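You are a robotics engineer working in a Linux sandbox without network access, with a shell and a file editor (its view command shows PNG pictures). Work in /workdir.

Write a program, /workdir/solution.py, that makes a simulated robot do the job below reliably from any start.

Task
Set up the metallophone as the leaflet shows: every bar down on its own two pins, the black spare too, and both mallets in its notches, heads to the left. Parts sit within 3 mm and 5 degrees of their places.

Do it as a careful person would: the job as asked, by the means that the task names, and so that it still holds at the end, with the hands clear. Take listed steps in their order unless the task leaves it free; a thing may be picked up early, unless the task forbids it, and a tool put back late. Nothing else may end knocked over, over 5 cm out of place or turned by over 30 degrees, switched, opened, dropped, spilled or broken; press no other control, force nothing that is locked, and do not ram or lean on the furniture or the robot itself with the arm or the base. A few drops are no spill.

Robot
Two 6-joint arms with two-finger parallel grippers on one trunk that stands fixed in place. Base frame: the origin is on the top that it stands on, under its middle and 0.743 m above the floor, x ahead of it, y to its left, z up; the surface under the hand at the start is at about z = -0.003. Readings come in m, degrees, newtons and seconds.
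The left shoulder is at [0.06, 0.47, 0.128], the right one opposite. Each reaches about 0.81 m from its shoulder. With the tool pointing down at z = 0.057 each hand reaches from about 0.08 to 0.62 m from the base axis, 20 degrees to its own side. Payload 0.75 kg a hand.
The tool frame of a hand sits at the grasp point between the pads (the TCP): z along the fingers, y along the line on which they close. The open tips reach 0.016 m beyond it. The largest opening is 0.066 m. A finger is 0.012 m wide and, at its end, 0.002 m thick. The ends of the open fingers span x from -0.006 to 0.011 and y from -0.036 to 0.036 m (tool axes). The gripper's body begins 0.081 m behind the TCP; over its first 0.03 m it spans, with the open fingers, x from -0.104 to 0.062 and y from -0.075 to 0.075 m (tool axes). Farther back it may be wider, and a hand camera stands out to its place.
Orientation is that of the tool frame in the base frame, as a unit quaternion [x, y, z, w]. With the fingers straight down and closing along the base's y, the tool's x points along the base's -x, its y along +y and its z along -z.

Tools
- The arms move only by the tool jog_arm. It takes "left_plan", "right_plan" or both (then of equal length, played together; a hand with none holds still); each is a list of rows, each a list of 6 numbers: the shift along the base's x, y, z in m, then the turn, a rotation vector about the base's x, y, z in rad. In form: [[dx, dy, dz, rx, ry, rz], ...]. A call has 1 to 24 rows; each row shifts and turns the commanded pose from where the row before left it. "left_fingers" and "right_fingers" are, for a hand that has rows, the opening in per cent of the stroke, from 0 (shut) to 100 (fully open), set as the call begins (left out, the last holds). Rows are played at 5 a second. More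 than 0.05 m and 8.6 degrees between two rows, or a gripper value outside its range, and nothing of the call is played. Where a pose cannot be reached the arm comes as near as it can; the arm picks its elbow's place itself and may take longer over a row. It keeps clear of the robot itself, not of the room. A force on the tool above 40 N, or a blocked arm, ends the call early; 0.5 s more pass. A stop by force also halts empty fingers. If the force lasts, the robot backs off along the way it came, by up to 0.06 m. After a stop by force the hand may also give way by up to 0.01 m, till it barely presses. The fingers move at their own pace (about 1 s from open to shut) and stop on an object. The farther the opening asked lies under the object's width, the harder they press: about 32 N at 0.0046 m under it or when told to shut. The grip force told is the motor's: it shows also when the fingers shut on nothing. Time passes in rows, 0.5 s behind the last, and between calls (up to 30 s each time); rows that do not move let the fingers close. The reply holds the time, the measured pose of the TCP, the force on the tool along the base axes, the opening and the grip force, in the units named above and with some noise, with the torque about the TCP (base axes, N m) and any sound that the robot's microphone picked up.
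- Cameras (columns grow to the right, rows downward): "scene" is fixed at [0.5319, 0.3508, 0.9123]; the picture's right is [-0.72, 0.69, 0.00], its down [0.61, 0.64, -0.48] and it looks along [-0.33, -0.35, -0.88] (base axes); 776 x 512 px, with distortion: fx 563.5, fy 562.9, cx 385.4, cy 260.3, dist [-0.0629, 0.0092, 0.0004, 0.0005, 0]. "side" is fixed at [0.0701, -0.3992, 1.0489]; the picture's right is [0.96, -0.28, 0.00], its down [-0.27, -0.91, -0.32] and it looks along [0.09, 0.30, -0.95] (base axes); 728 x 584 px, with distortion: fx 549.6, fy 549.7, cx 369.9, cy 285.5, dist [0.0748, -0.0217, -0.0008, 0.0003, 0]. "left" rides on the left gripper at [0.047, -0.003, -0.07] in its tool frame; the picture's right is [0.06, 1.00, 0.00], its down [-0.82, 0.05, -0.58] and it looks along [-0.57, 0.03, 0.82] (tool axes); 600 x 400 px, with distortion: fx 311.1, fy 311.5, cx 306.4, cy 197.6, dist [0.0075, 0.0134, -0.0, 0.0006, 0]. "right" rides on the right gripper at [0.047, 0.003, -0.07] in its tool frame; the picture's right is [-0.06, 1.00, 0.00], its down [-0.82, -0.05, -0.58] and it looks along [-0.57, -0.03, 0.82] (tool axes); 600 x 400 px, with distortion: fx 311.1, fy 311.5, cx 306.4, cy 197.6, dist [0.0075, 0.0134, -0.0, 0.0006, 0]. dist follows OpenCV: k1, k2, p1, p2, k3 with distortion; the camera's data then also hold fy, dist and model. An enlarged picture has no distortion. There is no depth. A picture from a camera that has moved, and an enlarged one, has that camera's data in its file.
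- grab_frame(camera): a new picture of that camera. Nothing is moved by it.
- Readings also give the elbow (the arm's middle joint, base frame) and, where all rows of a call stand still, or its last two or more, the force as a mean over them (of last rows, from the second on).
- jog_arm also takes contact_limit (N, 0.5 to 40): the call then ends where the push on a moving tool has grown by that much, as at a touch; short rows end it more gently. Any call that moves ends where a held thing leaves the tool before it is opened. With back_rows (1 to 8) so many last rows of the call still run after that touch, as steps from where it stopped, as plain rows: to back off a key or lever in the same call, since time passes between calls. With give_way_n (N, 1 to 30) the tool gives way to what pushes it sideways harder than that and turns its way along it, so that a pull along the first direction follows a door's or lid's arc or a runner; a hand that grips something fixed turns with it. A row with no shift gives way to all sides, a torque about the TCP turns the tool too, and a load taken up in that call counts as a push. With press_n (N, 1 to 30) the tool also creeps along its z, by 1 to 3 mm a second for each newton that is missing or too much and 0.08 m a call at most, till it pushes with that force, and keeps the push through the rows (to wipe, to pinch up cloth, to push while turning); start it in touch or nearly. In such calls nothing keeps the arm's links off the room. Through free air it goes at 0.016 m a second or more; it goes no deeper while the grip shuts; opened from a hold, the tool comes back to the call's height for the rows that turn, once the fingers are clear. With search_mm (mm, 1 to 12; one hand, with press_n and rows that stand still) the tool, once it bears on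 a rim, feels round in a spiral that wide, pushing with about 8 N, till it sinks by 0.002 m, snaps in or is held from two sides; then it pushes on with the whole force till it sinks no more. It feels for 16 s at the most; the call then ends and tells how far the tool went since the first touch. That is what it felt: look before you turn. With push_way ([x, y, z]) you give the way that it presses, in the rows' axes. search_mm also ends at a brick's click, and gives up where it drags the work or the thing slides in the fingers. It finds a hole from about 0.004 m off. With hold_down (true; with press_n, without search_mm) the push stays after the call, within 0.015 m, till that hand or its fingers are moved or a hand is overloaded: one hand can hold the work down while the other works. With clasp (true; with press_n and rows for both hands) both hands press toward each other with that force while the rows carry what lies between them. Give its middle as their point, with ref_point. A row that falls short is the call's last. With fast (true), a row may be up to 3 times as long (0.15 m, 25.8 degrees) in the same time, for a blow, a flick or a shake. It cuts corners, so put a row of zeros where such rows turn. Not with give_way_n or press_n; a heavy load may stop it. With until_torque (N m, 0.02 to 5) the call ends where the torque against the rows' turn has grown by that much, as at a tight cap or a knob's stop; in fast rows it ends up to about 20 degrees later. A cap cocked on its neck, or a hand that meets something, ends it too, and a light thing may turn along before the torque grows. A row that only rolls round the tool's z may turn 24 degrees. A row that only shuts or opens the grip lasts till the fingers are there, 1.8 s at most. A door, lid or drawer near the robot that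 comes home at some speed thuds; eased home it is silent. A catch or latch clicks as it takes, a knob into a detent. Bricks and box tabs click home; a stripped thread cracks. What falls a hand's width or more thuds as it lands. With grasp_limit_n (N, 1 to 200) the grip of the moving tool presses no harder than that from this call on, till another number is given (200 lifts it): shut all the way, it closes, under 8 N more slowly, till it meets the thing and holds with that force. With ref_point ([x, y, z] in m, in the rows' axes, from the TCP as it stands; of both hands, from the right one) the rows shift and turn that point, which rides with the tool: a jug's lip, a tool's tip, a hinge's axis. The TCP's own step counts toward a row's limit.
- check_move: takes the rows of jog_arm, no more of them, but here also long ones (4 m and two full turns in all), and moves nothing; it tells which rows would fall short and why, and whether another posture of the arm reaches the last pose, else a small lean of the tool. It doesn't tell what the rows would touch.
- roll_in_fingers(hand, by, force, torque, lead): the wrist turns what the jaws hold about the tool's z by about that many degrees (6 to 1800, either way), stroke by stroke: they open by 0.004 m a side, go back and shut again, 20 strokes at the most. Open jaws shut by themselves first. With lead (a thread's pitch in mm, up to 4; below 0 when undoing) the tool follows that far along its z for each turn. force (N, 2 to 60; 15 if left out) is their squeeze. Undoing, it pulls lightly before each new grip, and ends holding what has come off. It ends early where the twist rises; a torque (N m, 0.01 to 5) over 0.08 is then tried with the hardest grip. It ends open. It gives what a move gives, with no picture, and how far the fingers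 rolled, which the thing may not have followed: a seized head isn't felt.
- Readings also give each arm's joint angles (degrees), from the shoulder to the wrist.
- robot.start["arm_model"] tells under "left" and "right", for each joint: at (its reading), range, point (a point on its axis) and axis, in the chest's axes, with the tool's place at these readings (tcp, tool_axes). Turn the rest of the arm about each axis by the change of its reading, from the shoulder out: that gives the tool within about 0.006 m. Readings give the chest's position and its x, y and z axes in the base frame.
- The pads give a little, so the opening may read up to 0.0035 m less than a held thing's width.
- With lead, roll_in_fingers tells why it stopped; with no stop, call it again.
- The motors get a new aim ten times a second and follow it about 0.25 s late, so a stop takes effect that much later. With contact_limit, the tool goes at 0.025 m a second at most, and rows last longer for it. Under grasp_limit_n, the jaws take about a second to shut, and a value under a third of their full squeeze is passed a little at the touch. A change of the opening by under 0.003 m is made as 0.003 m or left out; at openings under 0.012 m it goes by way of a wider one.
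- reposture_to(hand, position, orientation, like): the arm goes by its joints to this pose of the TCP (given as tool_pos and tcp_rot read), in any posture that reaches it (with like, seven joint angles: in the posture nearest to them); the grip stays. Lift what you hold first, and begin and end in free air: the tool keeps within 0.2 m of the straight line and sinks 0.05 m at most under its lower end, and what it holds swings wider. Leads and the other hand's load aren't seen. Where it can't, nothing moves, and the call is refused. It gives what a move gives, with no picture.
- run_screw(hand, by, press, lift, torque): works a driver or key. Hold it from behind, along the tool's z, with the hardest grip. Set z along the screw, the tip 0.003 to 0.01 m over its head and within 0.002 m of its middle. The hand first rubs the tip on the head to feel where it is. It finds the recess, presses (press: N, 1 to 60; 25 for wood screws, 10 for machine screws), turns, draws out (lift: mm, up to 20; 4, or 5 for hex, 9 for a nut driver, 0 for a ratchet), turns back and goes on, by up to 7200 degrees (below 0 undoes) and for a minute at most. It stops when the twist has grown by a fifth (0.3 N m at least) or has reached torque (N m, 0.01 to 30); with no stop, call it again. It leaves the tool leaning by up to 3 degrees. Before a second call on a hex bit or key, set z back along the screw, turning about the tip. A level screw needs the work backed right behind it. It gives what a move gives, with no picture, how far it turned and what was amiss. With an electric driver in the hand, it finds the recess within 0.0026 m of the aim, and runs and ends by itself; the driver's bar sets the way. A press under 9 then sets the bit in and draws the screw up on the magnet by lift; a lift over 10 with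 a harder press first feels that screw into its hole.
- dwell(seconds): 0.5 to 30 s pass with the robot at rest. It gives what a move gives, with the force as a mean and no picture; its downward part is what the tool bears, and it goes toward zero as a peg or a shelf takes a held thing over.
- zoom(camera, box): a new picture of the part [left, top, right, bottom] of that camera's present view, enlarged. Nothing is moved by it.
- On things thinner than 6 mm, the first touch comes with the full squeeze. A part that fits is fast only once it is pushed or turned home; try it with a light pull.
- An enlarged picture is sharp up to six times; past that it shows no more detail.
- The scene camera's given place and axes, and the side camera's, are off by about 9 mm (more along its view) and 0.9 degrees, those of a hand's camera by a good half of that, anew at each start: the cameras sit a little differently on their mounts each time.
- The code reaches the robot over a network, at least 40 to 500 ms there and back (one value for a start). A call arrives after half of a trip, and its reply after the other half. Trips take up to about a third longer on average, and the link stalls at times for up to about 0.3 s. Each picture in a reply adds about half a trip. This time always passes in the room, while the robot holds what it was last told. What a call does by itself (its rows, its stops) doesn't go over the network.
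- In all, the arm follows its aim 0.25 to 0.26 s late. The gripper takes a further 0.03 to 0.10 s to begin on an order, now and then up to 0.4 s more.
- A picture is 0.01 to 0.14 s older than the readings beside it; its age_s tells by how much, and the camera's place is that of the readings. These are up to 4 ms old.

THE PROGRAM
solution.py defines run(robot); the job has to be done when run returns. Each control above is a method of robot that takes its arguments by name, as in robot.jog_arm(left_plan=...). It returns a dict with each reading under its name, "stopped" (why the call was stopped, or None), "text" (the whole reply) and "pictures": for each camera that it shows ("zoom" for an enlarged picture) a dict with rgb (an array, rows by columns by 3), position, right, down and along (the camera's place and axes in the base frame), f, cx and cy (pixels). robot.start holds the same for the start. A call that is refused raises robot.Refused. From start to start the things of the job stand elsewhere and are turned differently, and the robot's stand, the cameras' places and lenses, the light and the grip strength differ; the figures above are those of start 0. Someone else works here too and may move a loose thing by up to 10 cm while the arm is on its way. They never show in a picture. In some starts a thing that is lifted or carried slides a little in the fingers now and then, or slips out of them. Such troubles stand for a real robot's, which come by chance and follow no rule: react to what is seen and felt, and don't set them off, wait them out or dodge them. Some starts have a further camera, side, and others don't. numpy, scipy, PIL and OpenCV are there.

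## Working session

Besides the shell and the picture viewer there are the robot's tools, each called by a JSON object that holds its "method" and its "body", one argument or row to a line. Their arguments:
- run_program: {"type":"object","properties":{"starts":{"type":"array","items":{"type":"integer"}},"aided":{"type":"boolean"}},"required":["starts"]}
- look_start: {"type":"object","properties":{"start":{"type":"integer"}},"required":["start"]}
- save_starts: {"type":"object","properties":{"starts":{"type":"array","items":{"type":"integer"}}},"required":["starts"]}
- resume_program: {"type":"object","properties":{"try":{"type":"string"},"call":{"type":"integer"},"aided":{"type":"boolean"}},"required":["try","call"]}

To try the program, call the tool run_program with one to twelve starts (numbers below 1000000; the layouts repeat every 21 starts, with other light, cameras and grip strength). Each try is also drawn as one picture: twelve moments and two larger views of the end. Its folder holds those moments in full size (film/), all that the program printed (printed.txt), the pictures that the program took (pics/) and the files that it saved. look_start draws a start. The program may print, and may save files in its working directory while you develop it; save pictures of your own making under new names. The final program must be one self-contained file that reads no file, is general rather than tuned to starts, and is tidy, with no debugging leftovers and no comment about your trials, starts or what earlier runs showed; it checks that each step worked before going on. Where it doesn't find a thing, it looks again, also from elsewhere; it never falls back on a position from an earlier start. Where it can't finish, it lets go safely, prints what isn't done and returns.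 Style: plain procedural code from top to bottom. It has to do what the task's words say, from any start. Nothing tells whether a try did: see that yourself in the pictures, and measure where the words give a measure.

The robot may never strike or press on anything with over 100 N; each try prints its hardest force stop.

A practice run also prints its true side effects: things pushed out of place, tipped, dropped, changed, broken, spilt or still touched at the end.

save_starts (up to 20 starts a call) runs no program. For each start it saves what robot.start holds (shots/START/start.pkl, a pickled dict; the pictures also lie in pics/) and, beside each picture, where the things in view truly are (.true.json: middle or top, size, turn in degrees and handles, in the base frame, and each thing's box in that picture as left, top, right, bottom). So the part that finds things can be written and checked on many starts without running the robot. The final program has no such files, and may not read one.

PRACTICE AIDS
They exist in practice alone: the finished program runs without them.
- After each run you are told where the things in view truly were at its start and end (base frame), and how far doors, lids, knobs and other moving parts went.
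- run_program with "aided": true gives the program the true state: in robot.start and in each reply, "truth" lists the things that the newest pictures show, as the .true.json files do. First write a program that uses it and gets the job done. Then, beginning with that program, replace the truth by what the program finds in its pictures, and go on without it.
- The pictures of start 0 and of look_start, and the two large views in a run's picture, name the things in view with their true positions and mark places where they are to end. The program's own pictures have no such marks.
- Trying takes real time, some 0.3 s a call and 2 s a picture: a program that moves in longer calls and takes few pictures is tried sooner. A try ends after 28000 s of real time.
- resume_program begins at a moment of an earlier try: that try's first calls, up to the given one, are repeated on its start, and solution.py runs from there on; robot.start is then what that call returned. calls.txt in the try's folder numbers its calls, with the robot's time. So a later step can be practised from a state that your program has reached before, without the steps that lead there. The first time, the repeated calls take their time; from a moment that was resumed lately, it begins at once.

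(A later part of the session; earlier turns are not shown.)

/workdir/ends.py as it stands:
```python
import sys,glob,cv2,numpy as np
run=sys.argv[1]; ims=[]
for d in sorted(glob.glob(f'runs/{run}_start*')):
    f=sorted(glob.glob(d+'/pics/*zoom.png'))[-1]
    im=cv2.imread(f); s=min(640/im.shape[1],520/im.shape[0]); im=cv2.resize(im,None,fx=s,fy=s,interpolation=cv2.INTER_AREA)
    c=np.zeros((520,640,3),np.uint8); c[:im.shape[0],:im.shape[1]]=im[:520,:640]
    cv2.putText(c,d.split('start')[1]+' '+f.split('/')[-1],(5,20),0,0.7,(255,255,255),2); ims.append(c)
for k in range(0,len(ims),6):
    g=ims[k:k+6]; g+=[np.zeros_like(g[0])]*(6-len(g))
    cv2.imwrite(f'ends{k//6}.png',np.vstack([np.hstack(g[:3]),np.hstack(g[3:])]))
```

View /workdir/ends0.png

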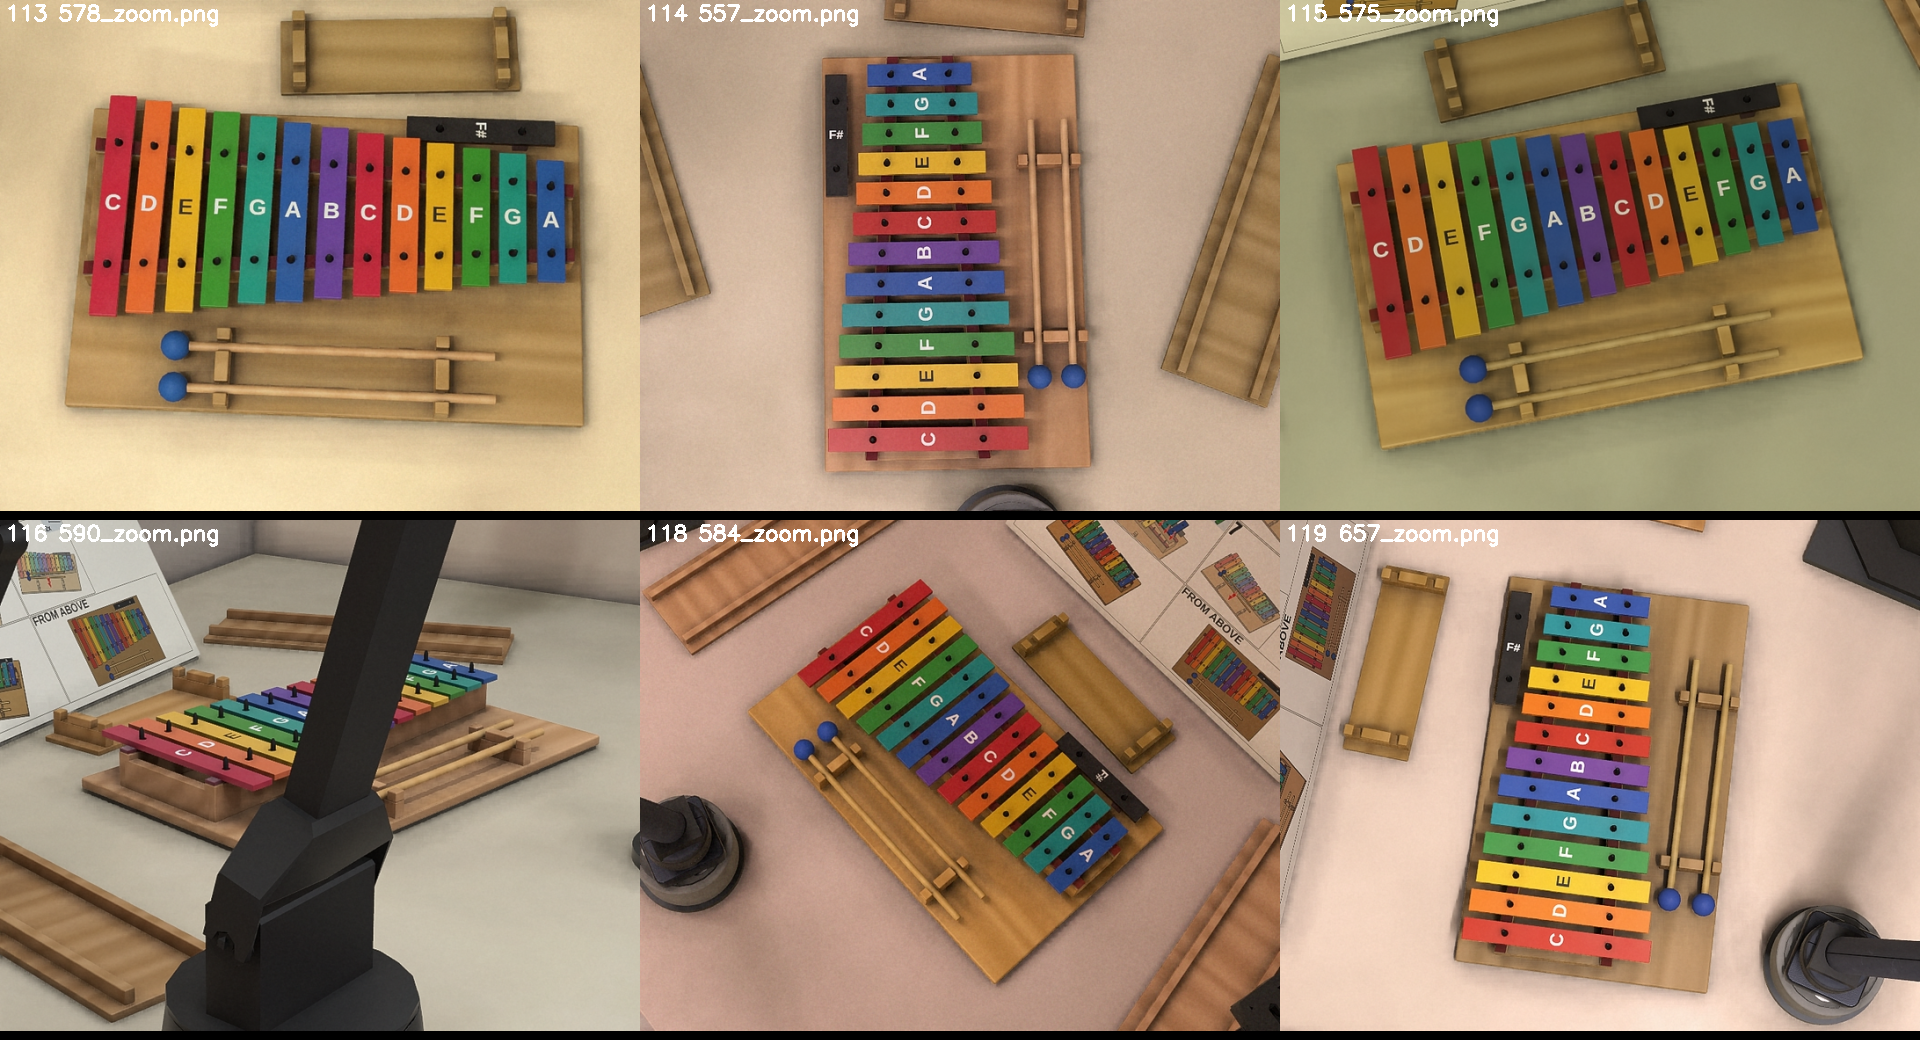

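View /workdir/ends1.png

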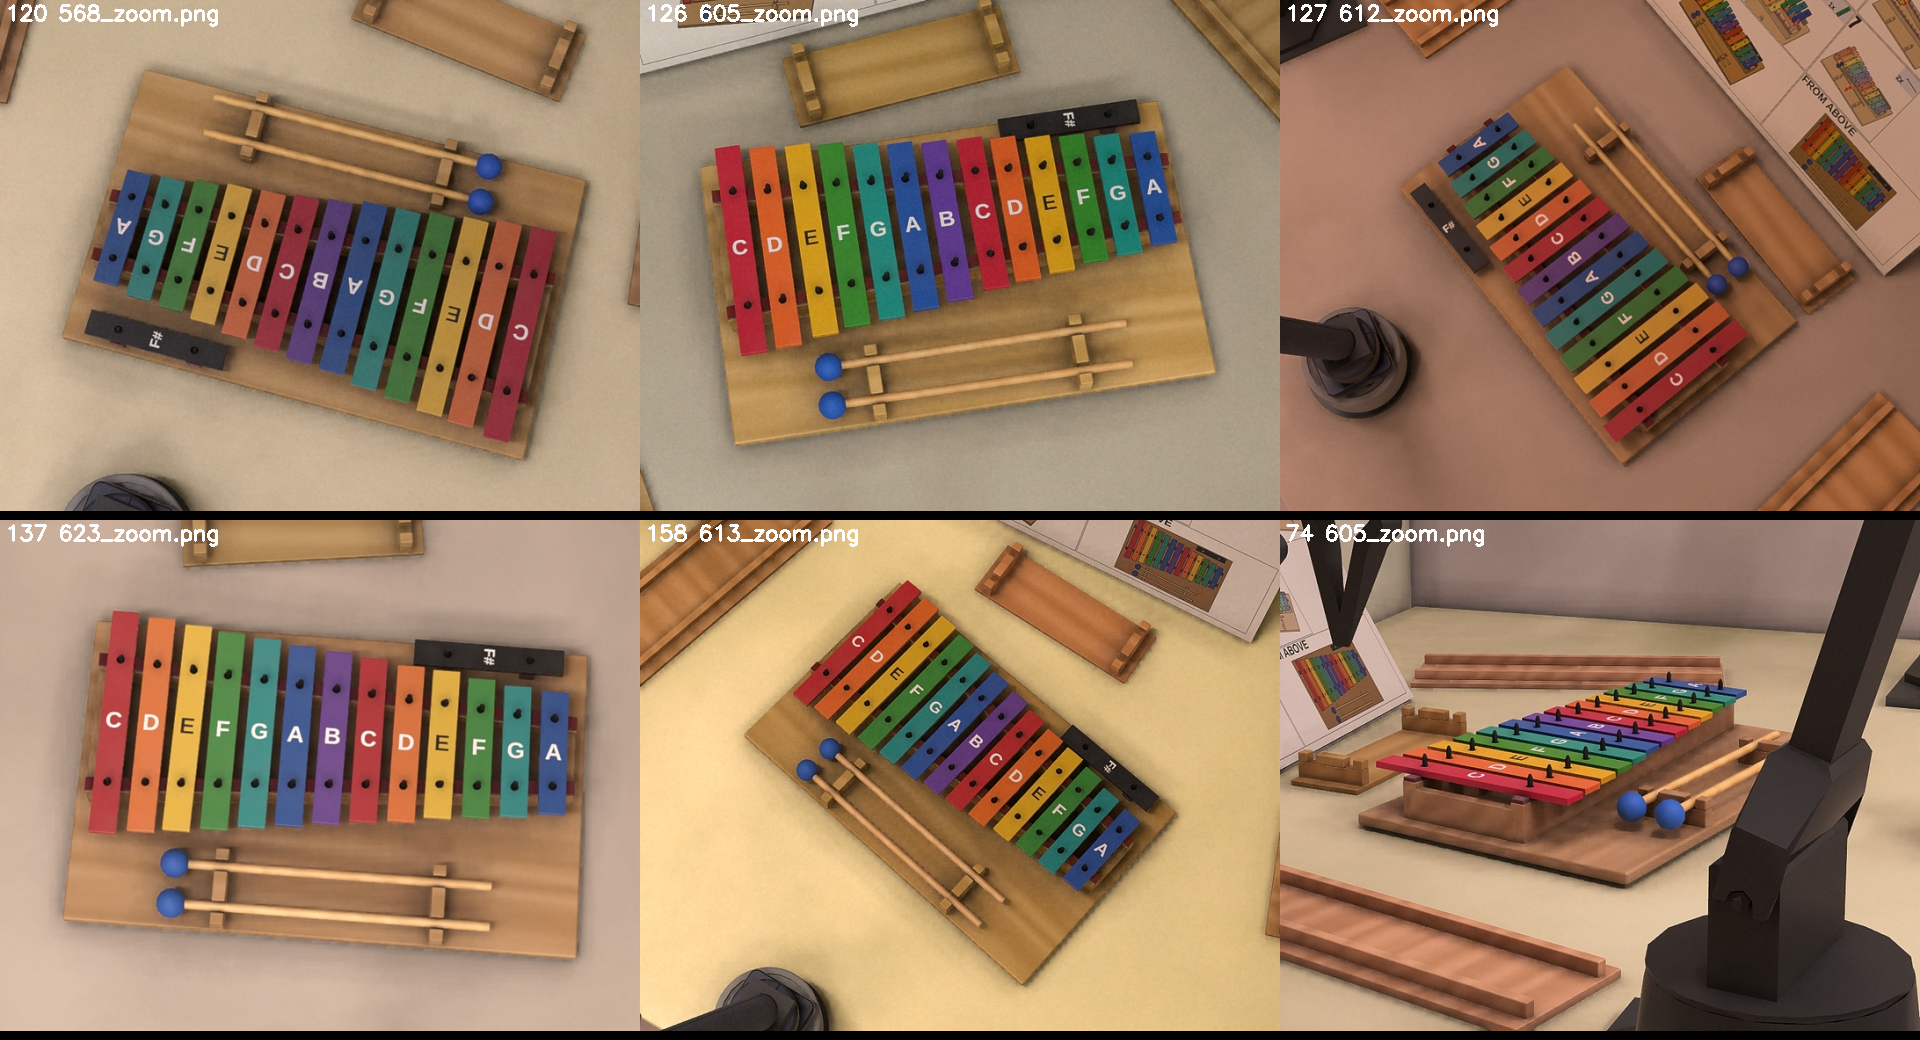

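```bash
cd /workdir && for d in runs/*_start*; do [ -d $d/pics ] && { ls $d/pics | grep -q side || echo -n "noside:$d "; }; done; echo; for d in shots/*; do ls -R $d | grep -q side || echo -n "$d "; done; echo; ls shots | wc -l; grep -n -i "side\b" src/z_debug.py; grep -l "pop('side\|del .*side\|NOSIDE" runs/*/solution.py | cut -d/ -f2 | tr '\n' ' '; cat build.py; df -h /workdir | tail -1
```

```text
noside:runs/003_start3 noside:runs/034_start7 

21
72:            arms=[{k: getattr(a, k) for k in ('offset', 'side', 'mount', 'told_mount', 'joints', 'width', 'parked', 'adrift')} for a in job.arms]))
import glob,sys
s=''.join(open(f).read() for f in sorted(glob.glob('/workdir/src/[a-y]_*.py')))
if len(sys.argv)>1 and sys.argv[1]=='debug':
    d=open('/workdir/src/z_debug.py').read()
    if len(sys.argv)>2: d=d.replace('ONLY = None','ONLY = '+sys.argv[2])
    if len(sys.argv)>3: d=d.replace('LIMIT = 6','LIMIT = '+sys.argv[3])
    if len(sys.argv)>4:
        import pickle,base64,zlib
        run,call=sys.argv[4].split('@'); L=pickle.load(open(glob.glob(f'/workdir/runs/{run}*/log.pkl')[0],'rb'))
        blob=base64.b64encode(zlib.compress(pickle.dumps(dict(call=int(call),state=L['states'][int(call)],start=L['start']))))
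        d=d.replace('RESUME = None','import base64, zlib; RESUME = pickle.loads(zlib.decompress(base64.b64decode(%r)))'%blob)
    import os
    if os.environ.get('EXTRA'): d+=open(os.environ['EXTRA']).read()
    s+=d
compile(s,'solution.py','exec'); open('/workdir/solution.py','w').write(s); print(len(s.splitlines()),'lines')
/dev/vda        252G   12G   70G  15% /
```

```bash
cd /workdir && tail -32 src/z_debug.py && cat > noside.py <<'E'


_run_with_side = run
def run(robot):
    robot.start['pictures'].pop('side', None)
    assert 'side' not in robot.start['pictures']
    _run_with_side(robot)
E
EXTRA=noside.py python3 build.py debug None 25
```

```text
_wrap('advance', None, _keep); _wrap('centre', None, _keep); _wrap('stand_clear', None, _keep)
_Setback_init = Setback.__init__
LIMIT = 6
def _count(self, *a):
    tr('SETBACK', *a); _Setback_init(self, *a); DBG.setbacks = getattr(DBG, 'setbacks', 0) + 1
    if DBG.setbacks > LIMIT: raise KeyboardInterrupt
Setback.__init__ = _count
ONLY = None
_set_up = set_up
def set_up(job, part):
    if RESUME and not DBG.job:
        DBG.job = job; state = pickle.loads(RESUME['state']); vars(job).update(state['job']); DBG.calls = DBG.first = RESUME['call']
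        for things, facts in ((job.parts, state['parts']), (job.arms, state['arms'])):
            for thing, fact in zip(things, facts): vars(thing).update(fact)
        for arm in job.arms: arm.finger_fits = [0] * 3
    if ONLY is None or job.parts.index(part) in ONLY: _set_up(job, part)
_run = run
def run(robot):
    DBG.trace = open('trace.txt', 'w')
    spy = Spy(robot)
    if RESUME:
        spy.start = RESUME['start']
        for p in spy.start['pictures'].values(): p['rgb'] = np.zeros(p['rgb'], np.uint8)
    DBG.start = {**{k: v for k, v in spy.start.items() if k != 'truth'}, 'pictures': {c: {**p, 'rgb': np.shape(p['rgb'])} for c, p in spy.start['pictures'].items()}}
    try: _run(spy)
    except KeyboardInterrupt: print('cut short by the setback limit')
    except Exception: traceback.print_exc(file=sys.stdout); raise
    finally:
        print('setbacks', getattr(DBG, 'setbacks', 0), 'calls', DBG.calls, 'pics', DBG.pics, 'robot time %.0f real %.0f' % (DBG.t, _time.time() - DBG.t0))
        job = DBG.job
        state = job and dict(frame=job.frame, mounts=[a.mount for a in job.arms], offsets=[a.offset for a in job.arms], rest=[p.rest for p in job.parts])
        pickle.dump(dict(fits=DBG.fits, moves=DBG.moves, state=state, truth=DBG.truth, states=DBG.states, start=DBG.start, first=getattr(DBG, 'first', 0), last=DBG.calls), open('log.pkl', 'wb'))
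2238 lines
```

{"method": "run_program", "body": {
  "starts": [128,129,130,131,132,133,134,135,136,138,179,142]
}}

```text
start 128: the program ran to its end; ended at 1078 s after 492 calls; force stops 0; side effects: none; picture: runs/050_start128/film.png
truly, at the start (base frame, m): metallophone frame middle [0.282, 0.036, 0.025], turned -77.0 degrees; long red bar middle [0.392, 0.374, 0.014], turned 5.0 degrees; long orange bar middle [0.182, -0.278, 0.014], turned -22.0 degrees; long yellow bar middle [0.526, 0.386, 0.014], turned 5.0 degrees; long green bar middle [0.349, -0.345, 0.014], turned -22.0 degrees; long teal bar middle [0.302, 0.366, 0.014], turned 5.0 degrees; long blue bar middle [0.266, -0.311, 0.014], turned -22.0 degrees; long purple bar middle [0.571, 0.39, 0.014], turned 5.0 degrees; short red bar middle [0.308, -0.328, 0.014], turned -22.0 degrees; short orange bar middle [0.437, 0.378, 0.014], turned 5.0 degrees; short yellow bar middle [0.14, -0.262, 0.014], turned -22.0 degrees; short green bar middle [0.391, -0.361, 0.014], turned -22.0 degrees; short teal bar middle [0.347, 0.37, 0.014], turned 5.0 degrees; short blue bar middle [0.258, -0.253, 0.011], turned 165.0 degrees; spare black bar middle [0.481, 0.382, 0.014], turned 5.0 degrees; ball mallet middle [0.481, 0.08, 0.017], turned -88.0 degrees
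truly, at the end (base frame, m): metallophone frame middle [0.282, 0.036, 0.025], turned -77.0 degrees; long red bar middle [0.272, 0.2, 0.042], turned -77.0 degrees; long orange bar middle [0.279, 0.174, 0.042], turned -77.0 degrees; long yellow bar middle [0.285, 0.148, 0.042], turned -77.0 degrees; long green bar middle [0.29, 0.122, 0.042], turned -77.0 degrees; long teal bar middle [0.296, 0.095, 0.042], turned -77.0 degrees; long blue bar middle [0.303, 0.069, 0.042], turned -77.0 degrees; long purple bar middle [0.309, 0.043, 0.042], turned -77.0 degrees; short red bar middle [0.314, 0.016, 0.042], turned -77.0 degrees; short orange bar middle [0.32, -0.01, 0.042], turned -77.0 degrees; short yellow bar middle [0.326, -0.036, 0.042], turned -77.0 degrees; short green bar middle [0.333, -0.063, 0.042], turned -77.0 degrees; short teal bar middle [0.338, -0.089, 0.042], turned -77.0 degrees; short blue bar middle [0.346, -0.116, 0.042], turned -77.0 degrees; spare black bar middle [0.409, -0.049, 0.022], turned -167.0 degrees; ball mallet middle [0.211, 0.018, 0.024], turned -77.0 degrees
The metallophone is set up.
setbacks 0 calls 492 pics 156 robot time 1074 real 1421

start 129: the program ran to its end; ended at 1415 s after 642 calls; force stops 0; side effects: none; picture: runs/050_start129/film.png
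truly, at the start (base frame, m): metallophone frame middle [0.244, 0.012, 0.02], turned 91.0 degrees; long red bar middle [0.415, 0.34, 0.01], turned 12.0 degrees; long orange bar middle [0.273, -0.321, 0.01], turned 3.0 degrees; long yellow bar middle [0.547, 0.369, 0.01], turned 12.0 degrees; long green bar middle [0.453, -0.313, 0.01], turned 3.0 degrees; long teal bar middle [0.327, 0.321, 0.01], turned 12.0 degrees; long blue bar middle [0.363, -0.317, 0.01], turned 3.0 degrees; long purple bar middle [0.591, 0.379, 0.01], turned 12.0 degrees; short red bar middle [0.408, -0.315, 0.01], turned 3.0 degrees; short orange bar middle [0.459, 0.35, 0.01], turned 12.0 degrees; short yellow bar middle [0.228, -0.323, 0.01], turned 3.0 degrees; short green bar middle [0.498, -0.311, 0.01], turned 3.0 degrees; short teal bar middle [0.371, 0.33, 0.01], turned 12.0 degrees; short blue bar middle [0.345, -0.406, -0.003], turned 17.0 degrees; spare black bar middle [0.503, 0.359, 0.01], turned 12.0 degrees; ball mallet middle [0.482, 0.081, 0.013], turned -93.0 degrees
truly, at the end (base frame, m): metallophone frame middle [0.244, 0.01, 0.02], turned 91.0 degrees; long red bar middle [0.219, -0.152, 0.038], turned 91.0 degrees; long orange bar middle [0.219, -0.126, 0.038], turned 91.0 degrees; long yellow bar middle [0.218, -0.099, 0.038], turned 91.0 degrees; long green bar middle [0.218, -0.072, 0.038], turned 91.0 degrees; long teal bar middle [0.217, -0.045, 0.038], turned 91.0 degrees; long blue bar middle [0.216, -0.018, 0.038], turned 91.0 degrees; long purple bar middle [0.216, 0.009, 0.038], turned 91.0 degrees; short red bar middle [0.216, 0.036, 0.038], turned 91.0 degrees; short orange bar middle [0.215, 0.063, 0.038], turned 91.0 degrees; short yellow bar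 middle [0.215, 0.09, 0.038], turned 91.0 degrees; short green bar middle [0.216, 0.117, 0.038], turned 91.0 degrees; short teal bar middle [0.214, 0.144, 0.038], turned 91.0 degrees; short blue bar middle [0.214, 0.172, 0.038], turned 91.0 degrees; spare black bar middle [0.139, 0.122, 0.018], turned 1.0 degrees; ball mallet middle [0.349, 0.013, 0.02], turned 91.0 degrees
Setback: the right arm was stopped: stopped in row 8 (right hand): the held thing left the tool; the commanded pose is now the measured one
Setback: the short red bar is not where it was seen
The metallophone is set up.
setbacks 2 calls 642 pics 212 robot time 1415 real 1785

start 130: the program ran to its end; ended at 1296 s after 584 calls; force stops 0; side effects: none; picture: runs/050_start130/film.png
truly, at the start (base frame, m): metallophone frame middle [0.341, -0.079, 0.024], turned 103.0 degrees; long red bar middle [0.259, 0.265, 0.013], turned 4.0 degrees; long orange bar middle [0.321, -0.441, 0.013], turned -4.0 degrees; long yellow bar middle [0.394, 0.274, 0.013], turned 4.0 degrees; long green bar middle [0.501, -0.453, 0.013], turned -4.0 degrees; long teal bar middle [0.169, 0.259, 0.013], turned 4.0 degrees; long blue bar middle [0.411, -0.447, 0.013], turned -4.0 degrees; long purple bar middle [0.439, 0.276, 0.013], turned 4.0 degrees; short red bar middle [0.456, -0.45, 0.013], turned -4.0 degrees; short orange bar middle [0.304, 0.268, 0.013], turned 4.0 degrees; short yellow bar middle [0.276, -0.438, 0.013], turned -4.0 degrees; short green bar middle [0.546, -0.456, 0.013], turned -4.0 degrees; short teal bar middle [0.214, 0.262, 0.013], turned 4.0 degrees; short blue bar middle [0.366, -0.444, 0.013], turned -4.0 degrees; spare black bar middle [0.349, 0.271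, 0.013], turned 4.0 degrees; ball mallet middle [0.522, -0.074, 0.016], turned -88.0 degrees
truly, at the end (base frame, m): metallophone frame middle [0.341, -0.079, 0.024], turned 103.0 degrees; long red bar middle [0.351, -0.243, 0.041], turned 103.0 degrees; long orange bar middle [0.344, -0.217, 0.041], turned 103.0 degrees; long yellow bar middle [0.339, -0.19, 0.041], turned 102.0 degrees; long green bar middle [0.332, -0.163, 0.041], turned 103.0 degrees; long teal bar middle [0.327, -0.138, 0.041], turned 103.0 degrees; long blue bar middle [0.319, -0.111, 0.041], turned 102.0 degrees; long purple bar middle [0.314, -0.086, 0.041], turned 103.0 degrees; short red bar middle [0.309, -0.059, 0.041], turned 103.0 degrees; short orange bar middle [0.302, -0.033, 0.041], turned 103.0 degrees; short yellow bar middle [0.297, -0.007, 0.041], turned 103.0 degrees; short green bar middle [0.291, 0.021, 0.041], turned 103.0 degrees; short teal bar middle [0.285, 0.046, 0.041], turned 103.0 degrees; short blue bar middle [0.277, 0.074, 0.041], turned 103.0 degrees; spare black bar middle [0.214, 0.008, 0.021], turned 13.0 degrees; ball mallet middle [0.411, -0.062, 0.023], turned 103.0 degrees
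The metallophone is set up.
setbacks 0 calls 584 pics 175 robot time 1292 real 1607

start 131: the program ran to its end; ended at 1088 s after 486 calls; force stops 0; side effects: none; picture: runs/050_start131/film.png
truly, at the start (base frame, m): metallophone frame middle [0.249, -0.121, 0.023], turned -106.0 degrees; long red bar middle [0.274, 0.247, 0.012], turned -23.0 degrees; long orange bar middle [0.325, -0.436, 0.012], turned -17.0 degrees; long yellow bar middle [0.398, 0.194, 0.012], turned -23.0 degrees; long green bar middle [0.497, -0.489, 0.012], turned -17.0 degrees; long teal bar middle [0.191, 0.282, 0.012], turned -23.0 degrees; long blue bar middle [0.411, -0.462, 0.012], turned -17.0 degrees; long purple bar middle [0.439, 0.177, 0.012], turned -23.0 degrees; short red bar middle [0.454, -0.475, 0.012], turned -17.0 degrees; short orange bar middle [0.315, 0.23, 0.012], turned -23.0 degrees; short yellow bar middle [0.282, -0.422, 0.012], turned -17.0 degrees; short green bar middle [0.54, -0.502, 0.012], turned -17.0 degrees; short teal bar middle [0.232, 0.265, 0.012], turned -23.0 degrees; short blue bar middle [0.368, -0.449, 0.012], turned -17.0 degrees; spare black bar middle [0.357, 0.212, 0.012], turned -23.0 degrees; ball mallet middle [0.45, -0.121, 0.015], turned -91.0 degrees
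truly, at the end (base frame, m): metallophone frame middle [0.249, -0.121, 0.023], turned -106.0 degrees; long red bar middle [0.321, 0.028, 0.04], turned -106.0 degrees; long orange bar middle [0.313, 0.001, 0.04], turned -106.0 degrees; long yellow bar middle [0.305, -0.026, 0.04], turned -106.0 degrees; long green bar middle [0.297, -0.05, 0.04], turned -106.0 degrees; long teal bar middle [0.291, -0.076, 0.04], turned -106.0 degrees; long blue bar middle [0.282, -0.102, 0.04], turned -106.0 degrees; long purple bar middle [0.275, -0.128, 0.04], turned -106.0 degrees; short red bar middle [0.267, -0.154, 0.04], turned -106.0 degrees; short orange bar middle [0.26, -0.181, 0.04], turned -107.0 degrees; short yellow bar middle [0.253, -0.206, 0.04], turned -106.0 degrees; short green bar middle [0.245, -0.232, 0.04], turned -106.0 degrees; short teal bar middle [0.236, -0.257, 0.04], turned -106.0 degrees; short blue bar middle [0.23, -0.284, 0.04], turned -106.0 degrees; spare black bar middle [0.318, -0.258, 0.02], turned 164.0 degrees; ball mallet middle [0.178, -0.101, 0.022], turned -106.0 degrees
The metallophone is set up.
setbacks 0 calls 486 pics 154 robot time 1084 real 1369

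start 132: the program ran to its end; ended at 1105 s after 512 calls; force stops 0; side effects: none; picture: runs/050_start132/film.png
truly, at the start (base frame, m): metallophone frame middle [0.2, -0.058, 0.022], turned -92.0 degrees; long red bar middle [0.152, 0.277, 0.011], turned 0.0 degrees; long orange bar middle [0.21, -0.369, 0.011], turned -19.0 degrees; long yellow bar middle [0.287, 0.277, 0.011], turned 0.0 degrees; long green bar middle [0.38, -0.426, 0.011], turned -19.0 degrees; long teal bar middle [0.062, 0.278, 0.011], turned 0.0 degrees; long blue bar middle [0.295, -0.398, 0.011], turned -19.0 degrees; long purple bar middle [0.332, 0.277, 0.011], turned 0.0 degrees; short red bar middle [0.338, -0.412, 0.011], turned -19.0 degrees; short orange bar middle [0.197, 0.277, 0.011], turned 0.0 degrees; short yellow bar middle [0.167, -0.354, 0.011], turned -19.0 degrees; short green bar middle [0.423, -0.441, 0.011], turned -19.0 degrees; short teal bar middle [0.107, 0.278, 0.011], turned 0.0 degrees; short blue bar middle [0.252, -0.383, 0.011], turned -19.0 degrees; spare black bar middle [0.242, 0.277, 0.011], turned 0.0 degrees; ball mallet middle [0.362, -0.063, 0.014], turned -92.0 degrees
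truly, at the end (base frame, m): metallophone frame middle [0.2, -0.058, 0.022], turned -92.0 degrees; long red bar middle [0.233, 0.104, 0.039], turned -92.0 degrees; long orange bar middle [0.232, 0.077, 0.039], turned -91.0 degrees; long yellow bar middle [0.231, 0.05, 0.039], turned -92.0 degrees; long green bar middle [0.231, 0.023, 0.039], turned -92.0 degrees; long teal bar middle [0.229, -0.004, 0.039], turned -92.0 degrees; long blue bar middle [0.228, -0.031, 0.039], turned -92.0 degrees; long purple bar middle [0.228, -0.058, 0.039], turned -92.0 degrees; short red bar middle [0.227, -0.086, 0.039], turned -92.0 degrees; short orange bar middle [0.225, -0.112, 0.039], turned -92.0 degrees; short yellow bar middle [0.225, -0.139, 0.039], turned -92.0 degrees; short green bar middle [0.223, -0.167, 0.039], turned -92.0 degrees; short teal bar middle [0.223, -0.192, 0.039], turned -92.0 degrees; short blue bar middle [0.222, -0.22, 0.039], turned -92.0 degrees; spare black bar middle [0.3, -0.172, 0.019], turned 178.0 degrees; ball mallet middle [0.128, -0.056, 0.021], turned -92.0 degrees
The metallophone is set up.
setbacks 0 calls 512 pics 160 robot time 1101 real 1410

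start 133: the program ran to its end; ended at 1316 s after 492 calls; force stops 0; side effects: none; picture: runs/050_start133/film.png
truly, at the start (base frame, m): metallophone frame middle [0.255, -0.053, 0.019], turned -71.0 degrees; long red bar middle [0.196, 0.283, 0.009], turned 22.0 degrees; long orange bar middle [0.216, -0.366, 0.009], turned -16.0 degrees; long yellow bar middle [0.321, 0.332, 0.009], turned 22.0 degrees; long green bar middle [0.389, -0.417, 0.009], turned -16.0 degrees; long teal bar middle [0.112, 0.25, 0.009], turned 22.0 degrees; long blue bar middle [0.302, -0.391, 0.009], turned -16.0 degrees; long purple bar middle [0.363, 0.349, 0.009], turned 22.0 degrees; short red bar middle [0.346, -0.404, 0.009], turned -16.0 degrees; short orange bar middle [0.237, 0.299, 0.009], turned 22.0 degrees; short yellow bar middle [0.173, -0.353, 0.009], turned -16.0 degrees; short green bar middle [0.432, -0.429, 0.009], turned -16.0 degrees; short teal bar middle [0.154, 0.266, 0.009], turned 22.0 degrees; short blue bar middle [0.26, -0.401, 0.007], turned 151.0 degrees; spare black bar middle [0.279, 0.316, 0.009], turned 22.0 degrees; ball mallet middle [0.46, 0.014, 0.011], turned -90.0 degrees
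truly, at the end (base frame, m): metallophone frame middle [0.255, -0.052, 0.019], turned -71.0 degrees; long red bar middle [0.227, 0.11, 0.037], turned -71.0 degrees; long orange bar middle [0.236, 0.085, 0.037], turned -71.0 degrees; long yellow bar middle [0.245, 0.059, 0.037], turned -72.0 degrees; long green bar middle [0.254, 0.034, 0.037], turned -71.0 degrees; long teal bar middle [0.262, 0.008, 0.037], turned -71.0 degrees; long blue bar middle [0.27, -0.018, 0.037], turned -71.0 degrees; long purple bar middle [0.279, -0.043, 0.037], turned -71.0 degrees; short red bar middle [0.288, -0.069, 0.037], turned -71.0 degrees; short orange bar middle [0.297, -0.094, 0.037], turned -71.0 degrees; short yellow bar middle [0.306, -0.121, 0.037], turned -71.0 degrees; short green bar middle [0.314, -0.146, 0.037], turned -71.0 degrees; short teal bar middle [0.323, -0.171, 0.037], turned -71.0 degrees; short blue bar middle [0.331, -0.197, 0.037], turned -71.0 degrees; spare black bar middle [0.388, -0.125, 0.017], turned -162.0 degrees; ball mallet middle [0.186, -0.076, 0.018], turned -71.0 degrees
The metallophone is set up.
setbacks 0 calls 492 pics 154 robot time 1310 real 1588

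start 134: the program ran to its end; ended at 1250 s after 508 calls; force stops 0; side effects: none; picture: runs/050_start134/film.png
truly, at the start (base frame, m): metallophone frame middle [0.305, 0.052, 0.028], turned -94.0 degrees; long red bar middle [0.409, 0.377, 0.018], turned -2.0 degrees; long orange bar middle [0.216, -0.339, 0.018], turned 1.0 degrees; long yellow bar middle [0.544, 0.372, 0.018], turned -2.0 degrees; long green bar middle [0.396, -0.336, 0.018], turned 1.0 degrees; long teal bar middle [0.319, 0.381, 0.018], turned -2.0 degrees; long blue bar middle [0.306, -0.337, 0.018], turned 1.0 degrees; long purple bar middle [0.589, 0.37, 0.018], turned -2.0 degrees; short red bar middle [0.351, -0.336, 0.018], turned 1.0 degrees; short orange bar middle [0.454, 0.375, 0.018], turned -2.0 degrees; short yellow bar middle [0.171, -0.339, 0.018], turned 1.0 degrees; short green bar middle [0.441, -0.335, 0.018], turned 1.0 degrees; short teal bar middle [0.364, 0.379, 0.018], turned -2.0 degrees; short blue bar middle [0.273, -0.266, 0.011], turned 162.0 degrees; spare black bar middle [0.499, 0.374, 0.018], turned -2.0 degrees; ball mallet middle [0.46, -0.005, 0.02], turned -91.0 degrees
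truly, at the end (base frame, m): metallophone frame middle [0.305, 0.052, 0.028], turned -94.0 degrees; long red bar middle [0.342, 0.212, 0.046], turned -93.0 degrees; long orange bar middle [0.342, 0.185, 0.046], turned -93.0 degrees; long yellow bar middle [0.338, 0.158, 0.046], turned -94.0 degrees; long green bar middle [0.337, 0.132, 0.046], turned -94.0 degrees; long teal bar middle [0.335, 0.104, 0.046], turned -95.0 degrees; long blue bar middle [0.334, 0.078, 0.046], turned -94.0 degrees; long purple bar middle [0.332, 0.05, 0.046], turned -94.0 degrees; short red bar middle [0.329, 0.024, 0.046], turned -94.0 degrees; short orange bar middle [0.329, -0.003, 0.046], turned -94.0 degrees; short yellow bar middle [0.326, -0.03, 0.046], turned -94.0 degrees; short green bar middle [0.325, -0.057, 0.046], turned -94.0 degrees; short teal bar middle [0.323, -0.084, 0.046], turned -95.0 degrees; short blue bar middle [0.322, -0.112, 0.046], turned -93.0 degrees; spare black bar middle [0.401, -0.067, 0.026], turned 176.0 degrees; ball mallet middle [0.232, 0.054, 0.027], turned -94.0 degrees
Setback: the left arm was stopped: stopped in row 5 (left hand): the held thing left the tool; the commanded pose is now the measured one
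The metallophone is set up.
setbacks 1 calls 508 pics 158 robot time 1245 real 1479

start 135: the program ran to its end; ended at 1114 s after 508 calls; force stops 0; side effects: none; picture: runs/050_start135/film.png
truly, at the start (base frame, m): metallophone frame middle [0.26, 0.041, 0.024], turned 0.0 degrees; long red bar middle [0.325, 0.344, 0.014], turned 17.0 degrees; long orange bar middle [0.198, -0.215, 0.014], turned -22.0 degrees; long yellow bar middle [0.454, 0.383, 0.014], turned 17.0 degrees; long green bar middle [0.365, -0.283, 0.014], turned -22.0 degrees; long teal bar middle [0.239, 0.317, 0.014], turned 17.0 degrees; long blue bar middle [0.282, -0.249, 0.014], turned -22.0 degrees; long purple bar middle [0.497, 0.397, 0.014], turned 17.0 degrees; short red bar middle [0.324, -0.266, 0.014], turned -22.0 degrees; short orange bar middle [0.368, 0.357, 0.014], turned 17.0 degrees; short yellow bar middle [0.157, -0.199, 0.014], turned -22.0 degrees; short green bar middle [0.407, -0.299, 0.014], turned -22.0 degrees; short teal bar middle [0.282, 0.33, 0.014], turned 17.0 degrees; short blue bar middle [0.228, -0.311, 0.006], turned -15.0 degrees; spare black bar middle [0.411, 0.37, 0.014], turned 17.0 degrees; ball mallet middle [0.494, 0.008, 0.016], turned -97.0 degrees
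truly, at the end (base frame, m): metallophone frame middle [0.259, 0.041, 0.024], turned 0.0 degrees; long red bar middle [0.097, 0.068, 0.042], turned -1.0 degrees; long orange bar middle [0.125, 0.069, 0.042], turned 0.0 degrees; long yellow bar middle [0.151, 0.069, 0.042], turned 0.0 degrees; long green bar middle [0.178, 0.068, 0.042], turned 0.0 degrees; long teal bar middle [0.205, 0.069, 0.042], turned 0.0 degrees; long blue bar middle [0.232, 0.069, 0.042], turned 0.0 degrees; long purple bar middle [0.259, 0.069, 0.042], turned -1.0 degrees; short red bar middle [0.286, 0.068, 0.042], turned 0.0 degrees; short orange bar middle [0.313, 0.067, 0.042], turned 0.0 degrees; short yellow bar middle [0.34, 0.068, 0.042], turned 0.0 degrees; short green bar middle [0.367, 0.067, 0.042], turned 0.0 degrees; short teal bar middle [0.394, 0.067, 0.042], turned 0.0 degrees; short blue bar middle [0.421, 0.067, 0.042], turned 0.0 degrees; spare black bar middle [0.371, 0.145, 0.022], turned -91.0 degrees; ball mallet middle [0.259, -0.032, 0.023], turned 0.0 degrees
The metallophone is set up.
setbacks 0 calls 508 pics 167 robot time 1114 real 1377

start 136: the program ran to its end; ended at 1401 s after 572 calls; force stops 0; side effects: none; picture: runs/050_start136/film.png
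truly, at the start (base frame, m): metallophone frame middle [0.305, 0.033, 0.025], turned -82.0 degrees; long red bar middle [0.281, 0.359, 0.015], turned 14.0 degrees; long orange bar middle [0.388, -0.321, 0.015], turned 20.0 degrees; long yellow bar middle [0.412, 0.392, 0.015], turned 14.0 degrees; long green bar middle [0.557, -0.259, 0.015], turned 20.0 degrees; long teal bar middle [0.193, 0.338, 0.015], turned 14.0 degrees; long blue bar middle [0.472, -0.29, 0.015], turned 20.0 degrees; long purple bar middle [0.455, 0.403, 0.015], turned 14.0 degrees; short red bar middle [0.514, -0.274, 0.015], turned 20.0 degrees; short orange bar middle [0.324, 0.37, 0.015], turned 14.0 degrees; short yellow bar middle [0.345, -0.336, 0.015], turned 20.0 degrees; short green bar middle [0.599, -0.243, 0.015], turned 20.0 degrees; short teal bar middle [0.237, 0.349, 0.015], turned 14.0 degrees; short blue bar middle [0.43, -0.305, 0.015], turned 20.0 degrees; spare black bar middle [0.368, 0.381, 0.015], turned 14.0 degrees; ball mallet middle [0.463, 0.066, 0.017], turned -79.0 degrees
truly, at the end (base frame, m): metallophone frame middle [0.305, 0.033, 0.025], turned -82.0 degrees; long red bar middle [0.31, 0.198, 0.043], turned -82.0 degrees; long orange bar middle [0.313, 0.171, 0.043], turned -82.0 degrees; long yellow bar middle [0.318, 0.144, 0.043], turned -82.0 degrees; long green bar middle [0.321, 0.118, 0.043], turned -82.0 degrees; long teal bar middle [0.325, 0.09, 0.043], turned -83.0 degrees; long blue bar middle [0.327, 0.064, 0.043], turned -82.0 degrees; long purple bar middle [0.331, 0.037, 0.043], turned -82.0 degrees; short red bar middle [0.335, 0.01, 0.043], turned -82.0 degrees; short orange bar middle [0.338, -0.018, 0.043], turned -82.0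 degrees; short yellow bar middle [0.342, -0.043, 0.043], turned -82.0 degrees; short green bar middle [0.346, -0.07, 0.043], turned -82.0 degrees; short teal bar middle [0.351, -0.096, 0.043], turned -82.0 degrees; short blue bar middle [0.354, -0.123, 0.043], turned -82.0 degrees; spare black bar middle [0.423, -0.064, 0.023], turned -173.0 degrees; ball mallet middle [0.202, 0.019, 0.024], turned -82.0 degrees
The metallophone is set up.
setbacks 0 calls 572 pics 182 robot time 1401 real 1696

start 138: the program ran to its end; ended at 1057 s after 488 calls; force stops 0; side effects: none; picture: runs/050_start138/film.png
truly, at the start (base frame, m): metallophone frame middle [0.21, -0.036, 0.028], turned -80.0 degrees; long red bar middle [0.181, 0.29, 0.017], turned 19.0 degrees; long orange bar middle [0.308, -0.353, 0.017], turned -5.0 degrees; long yellow bar middle [0.308, 0.334, 0.017], turned 19.0 degrees; long green bar middle [0.487, -0.369, 0.017], turned -5.0 degrees; long teal bar middle [0.096, 0.261, 0.017], turned 19.0 degrees; long blue bar middle [0.398, -0.361, 0.017], turned -5.0 degrees; long purple bar middle [0.351, 0.349, 0.017], turned 19.0 degrees; short red bar middle [0.443, -0.365, 0.017], turned -5.0 degrees; short orange bar middle [0.223, 0.305, 0.017], turned 19.0 degrees; short yellow bar middle [0.263, -0.349, 0.017], turned -5.0 degrees; short green bar middle [0.532, -0.373, 0.017], turned -5.0 degrees; short teal bar middle [0.138, 0.275, 0.017], turned 19.0 degrees; short blue bar middle [0.353, -0.357, 0.017], turned -5.0 degrees; spare black bar middle [0.266, 0.32, 0.017], turned 19.0 degrees; ball mallet middle [0.369, -0.028, 0.02], turned -80.0 degrees
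truly, at the end (base frame, m): metallophone frame middle [0.21, -0.036, 0.028], turned -80.0 degrees; long red bar middle [0.21, 0.129, 0.045], turned -81.0 degrees; long orange bar middle [0.215, 0.103, 0.045], turned -80.0 degrees; long yellow bar middle [0.219, 0.076, 0.045], turned -80.0 degrees; long green bar middle [0.222, 0.049, 0.045], turned -80.0 degrees; long teal bar middle [0.228, 0.022, 0.045], turned -80.0 degrees; long blue bar middle [0.231, -0.004, 0.045], turned -80.0 degrees; long purple bar middle [0.237, -0.031, 0.045], turned -80.0 degrees; short red bar middle [0.24, -0.058, 0.045], turned -81.0 degrees; short orange bar middle [0.246, -0.084, 0.045], turned -80.0 degrees; short yellow bar middle [0.25, -0.111, 0.045], turned -80.0 degrees; short green bar middle [0.254, -0.137, 0.045], turned -80.0 degrees; short teal bar middle [0.258, -0.164, 0.045], turned -80.0 degrees; short blue bar middle [0.263, -0.191, 0.045], turned -80.0 degrees; spare black bar middle [0.33, -0.129, 0.025], turned -170.0 degrees; ball mallet middle [0.138, -0.05, 0.027], turned -81.0 degrees
The metallophone is set up.
setbacks 0 calls 488 pics 150 robot time 1053 real 1329

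start 179: the program ran to its end; ended at 1861 s after 732 calls; force stops 0; side effects: none; picture: runs/050_start179/film.png
truly, at the start (base frame, m): metallophone frame middle [0.312, -0.025, 0.02], turned -102.0 degrees; long red bar middle [0.312, 0.34, 0.009], turned -15.0 degrees; long orange bar middle [0.41, -0.393, 0.009], turned 18.0 degrees; long yellow bar middle [0.443, 0.305, 0.009], turned -15.0 degrees; long green bar middle [0.581, -0.337, 0.009], turned 18.0 degrees; long teal bar middle [0.225, 0.363, 0.009], turned -15.0 degrees; long blue bar middle [0.496, -0.365, 0.009], turned 18.0 degrees; long purple bar middle [0.486, 0.294, 0.009], turned -15.0 degrees; short red bar middle [0.539, -0.351, 0.009], turned 18.0 degrees; short orange bar middle [0.356, 0.328, 0.009], turned -15.0 degrees; short yellow bar middle [0.367, -0.406, 0.009], turned 18.0 degrees; short green bar middle [0.624, -0.323, 0.009], turned 18.0 degrees; short teal bar middle [0.269, 0.351, 0.009], turned -15.0 degrees; short blue bar middle [0.453, -0.379, 0.009], turned 18.0 degrees; spare black bar middle [0.399, 0.317, 0.009], turned -15.0 degrees; ball mallet middle [0.512, -0.025, 0.012], turned -95.0 degrees
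truly, at the end (base frame, m): metallophone frame middle [0.312, -0.024, 0.02], turned -102.0 degrees; long red bar middle [0.371, 0.129, 0.037], turned -101.0 degrees; long orange bar middle [0.366, 0.103, 0.037], turned -102.0 degrees; long yellow bar middle [0.361, 0.077, 0.037], turned -102.0 degrees; long green bar middle [0.354, 0.05, 0.037], turned -102.0 degrees; long teal bar middle [0.349, 0.024, 0.037], turned -102.0 degrees; long blue bar middle [0.344, -0.003, 0.037], turned -102.0 degrees; long purple bar middle [0.339, -0.029, 0.037], turned -102.0 degrees; short red bar middle [0.333, -0.055, 0.037], turned -102.0 degrees; short orange bar middle [0.327, -0.082, 0.037], turned -102.0 degrees; short yellow bar middle [0.322, -0.109, 0.037], turned -101.0 degrees; short green bar middle [0.316, -0.136, 0.037], turned -101.0 degrees; short teal bar middle [0.311, -0.162, 0.037], turned -102.0 degrees; short blue bar middle [0.306, -0.189, 0.037], turned -102.0 degrees; spare black bar middle [0.39, -0.155, 0.017], turned 168.0 degrees; ball mallet middle [0.241, -0.01, 0.019], turned -102.0 degrees
The metallophone is set up.
setbacks 0 calls 732 pics 236 robot time 1861 real 2178

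start 142: the program ran to its end; ended at 1312 s after 555 calls; force stops 0; side effects: none; picture: runs/050_start142/film.png
truly, at the start (base frame, m): metallophone frame middle [0.229, 0.093, 0.024], turned -86.0 degrees; long red bar middle [0.283, 0.468, 0.013], turned 4.0 degrees; long orange bar middle [0.177, -0.264, 0.013], turned 6.0 degrees; long yellow bar middle [0.418, 0.478, 0.013], turned 4.0 degrees; long green bar middle [0.356, -0.245, 0.013], turned 6.0 degrees; long teal bar middle [0.194, 0.461, 0.013], turned 4.0 degrees; long blue bar middle [0.267, -0.254, 0.013], turned 6.0 degrees; long purple bar middle [0.463, 0.482, 0.013], turned 4.0 degrees; short red bar middle [0.311, -0.25, 0.013], turned 6.0 degrees; short orange bar middle [0.328, 0.471, 0.013], turned 4.0 degrees; short yellow bar middle [0.132, -0.269, 0.013], turned 6.0 degrees; short green bar middle [0.401, -0.24, 0.013], turned 6.0 degrees; short teal bar middle [0.238, 0.464, 0.013], turned 4.0 degrees; short blue bar middle [0.222, -0.259, 0.013], turned 6.0 degrees; spare black bar middle [0.373, 0.475, 0.013], turned 4.0 degrees; ball mallet middle [0.412, 0.142, 0.016], turned -78.0 degrees
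truly, at the end (base frame, m): metallophone frame middle [0.229, 0.094, 0.024], turned -86.0 degrees; long red bar middle [0.242, 0.258, 0.041], turned -85.0 degrees; long orange bar middle [0.244, 0.231, 0.041], turned -86.0 degrees; long yellow bar middle [0.247, 0.203, 0.041], turned -86.0 degrees; long green bar middle [0.25, 0.177, 0.041], turned -87.0 degrees; long teal bar middle [0.251, 0.151, 0.041], turned -86.0 degrees; long blue bar middle [0.255, 0.124, 0.041], turned -85.0 degrees; long purple bar middle [0.255, 0.097, 0.041], turned -86.0 degrees; short red bar middle [0.257, 0.07, 0.041], turned -86.0 degrees; short orange bar middle [0.26, 0.043, 0.041], turned -86.0 degrees; short yellow bar middle [0.261, 0.016, 0.041], turned -86.0 degrees; short green bar middle [0.263, -0.011, 0.041], turned -86.0 degrees; short teal bar middle [0.267, -0.038, 0.041], turned -86.0 degrees; short blue bar middle [0.267, -0.065, 0.041], turned -86.0 degrees; spare black bar middle [0.341, -0.009, 0.021], turned -176.0 degrees; ball mallet middle [0.156, 0.087, 0.023], turned -86.0 degrees
The metallophone is set up.
setbacks 0 calls 555 pics 175 robot time 1312 real 1616
```

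```bash
cd /workdir && python3 build.py && cmp solution.py old/final_049.py && echo "same as the build of run 049"; grep -n -i -E "review|centre|stand_clear|grasp|search|SETBACK" runs/050_start179/trace.txt | cut -c1-130 | tail -45; grep -c zoom runs/050_start*/calls.txt; python3 ends.py 050
```

```text
2126 lines
same as the build of run 049
77:  19   58.1   grasp
117:  39  114.8   grasp
184:  66  175.7   grasp
232:  88  221.8   search
301: 112  307.3   grasp
341: 131  360.4   grasp
403: 156  417.4   grasp
470: 183  482.3   grasp
543: 213  551.2   grasp
616: 244  630.5   grasp
682: 270  692.3   grasp
746: 296  752.3   grasp
811: 322  814.2   grasp
874: 347  873.8   grasp
937: 373  940.0   grasp
979: 395  996.2   grasp
1053: 424 1067.7   grasp
1093: 443 1119.1   grasp
1164: 469 1177.1   grasp
1221: 493 1233.5   search
1237: 498 1250.6   grasp
1300: 524 1308.8   grasp
1355: 548 1360.0  stand_clear 
1357: 549 1365.7  review
1367: 550 1365.7   stand_clear 
1468: 572 1436.1  centre ======== first mallet
1473: 574 1440.4   grasp
1529: 595 1484.3  centre ======== second mallet
1534: 597 1488.5   grasp
1562: 614 1524.5  stand_clear 
1564: 615 1531.1  review
1574: 616 1531.1   stand_clear 
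1689: 640 1607.8  centre ======== second mallet
1695: 643 1614.0   grasp
1723: 660 1649.2  stand_clear 
1725: 661 1655.8  review
1735: 662 1655.8   stand_clear 
1850: 686 1731.9  centre ======== second mallet
1856: 689 1738.2   grasp
1883: 705 1771.7  stand_clear 
1885: 706 1778.2  review
1895: 707 1778.2   stand_clear 
2010: 731 1854.8  stand_clear 
runs/050_start128/calls.txt:1
runs/050_start129/calls.txt:2
runs/050_start130/calls.txt:2
runs/050_start131/calls.txt:1
runs/050_start132/calls.txt:1
runs/050_start133/calls.txt:1
runs/050_start134/calls.txt:1
runs/050_start135/calls.txt:1
runs/050_start136/calls.txt:1
runs/050_start138/calls.txt:1
runs/050_start142/calls.txt:2
runs/050_start179/calls.txt:4
```

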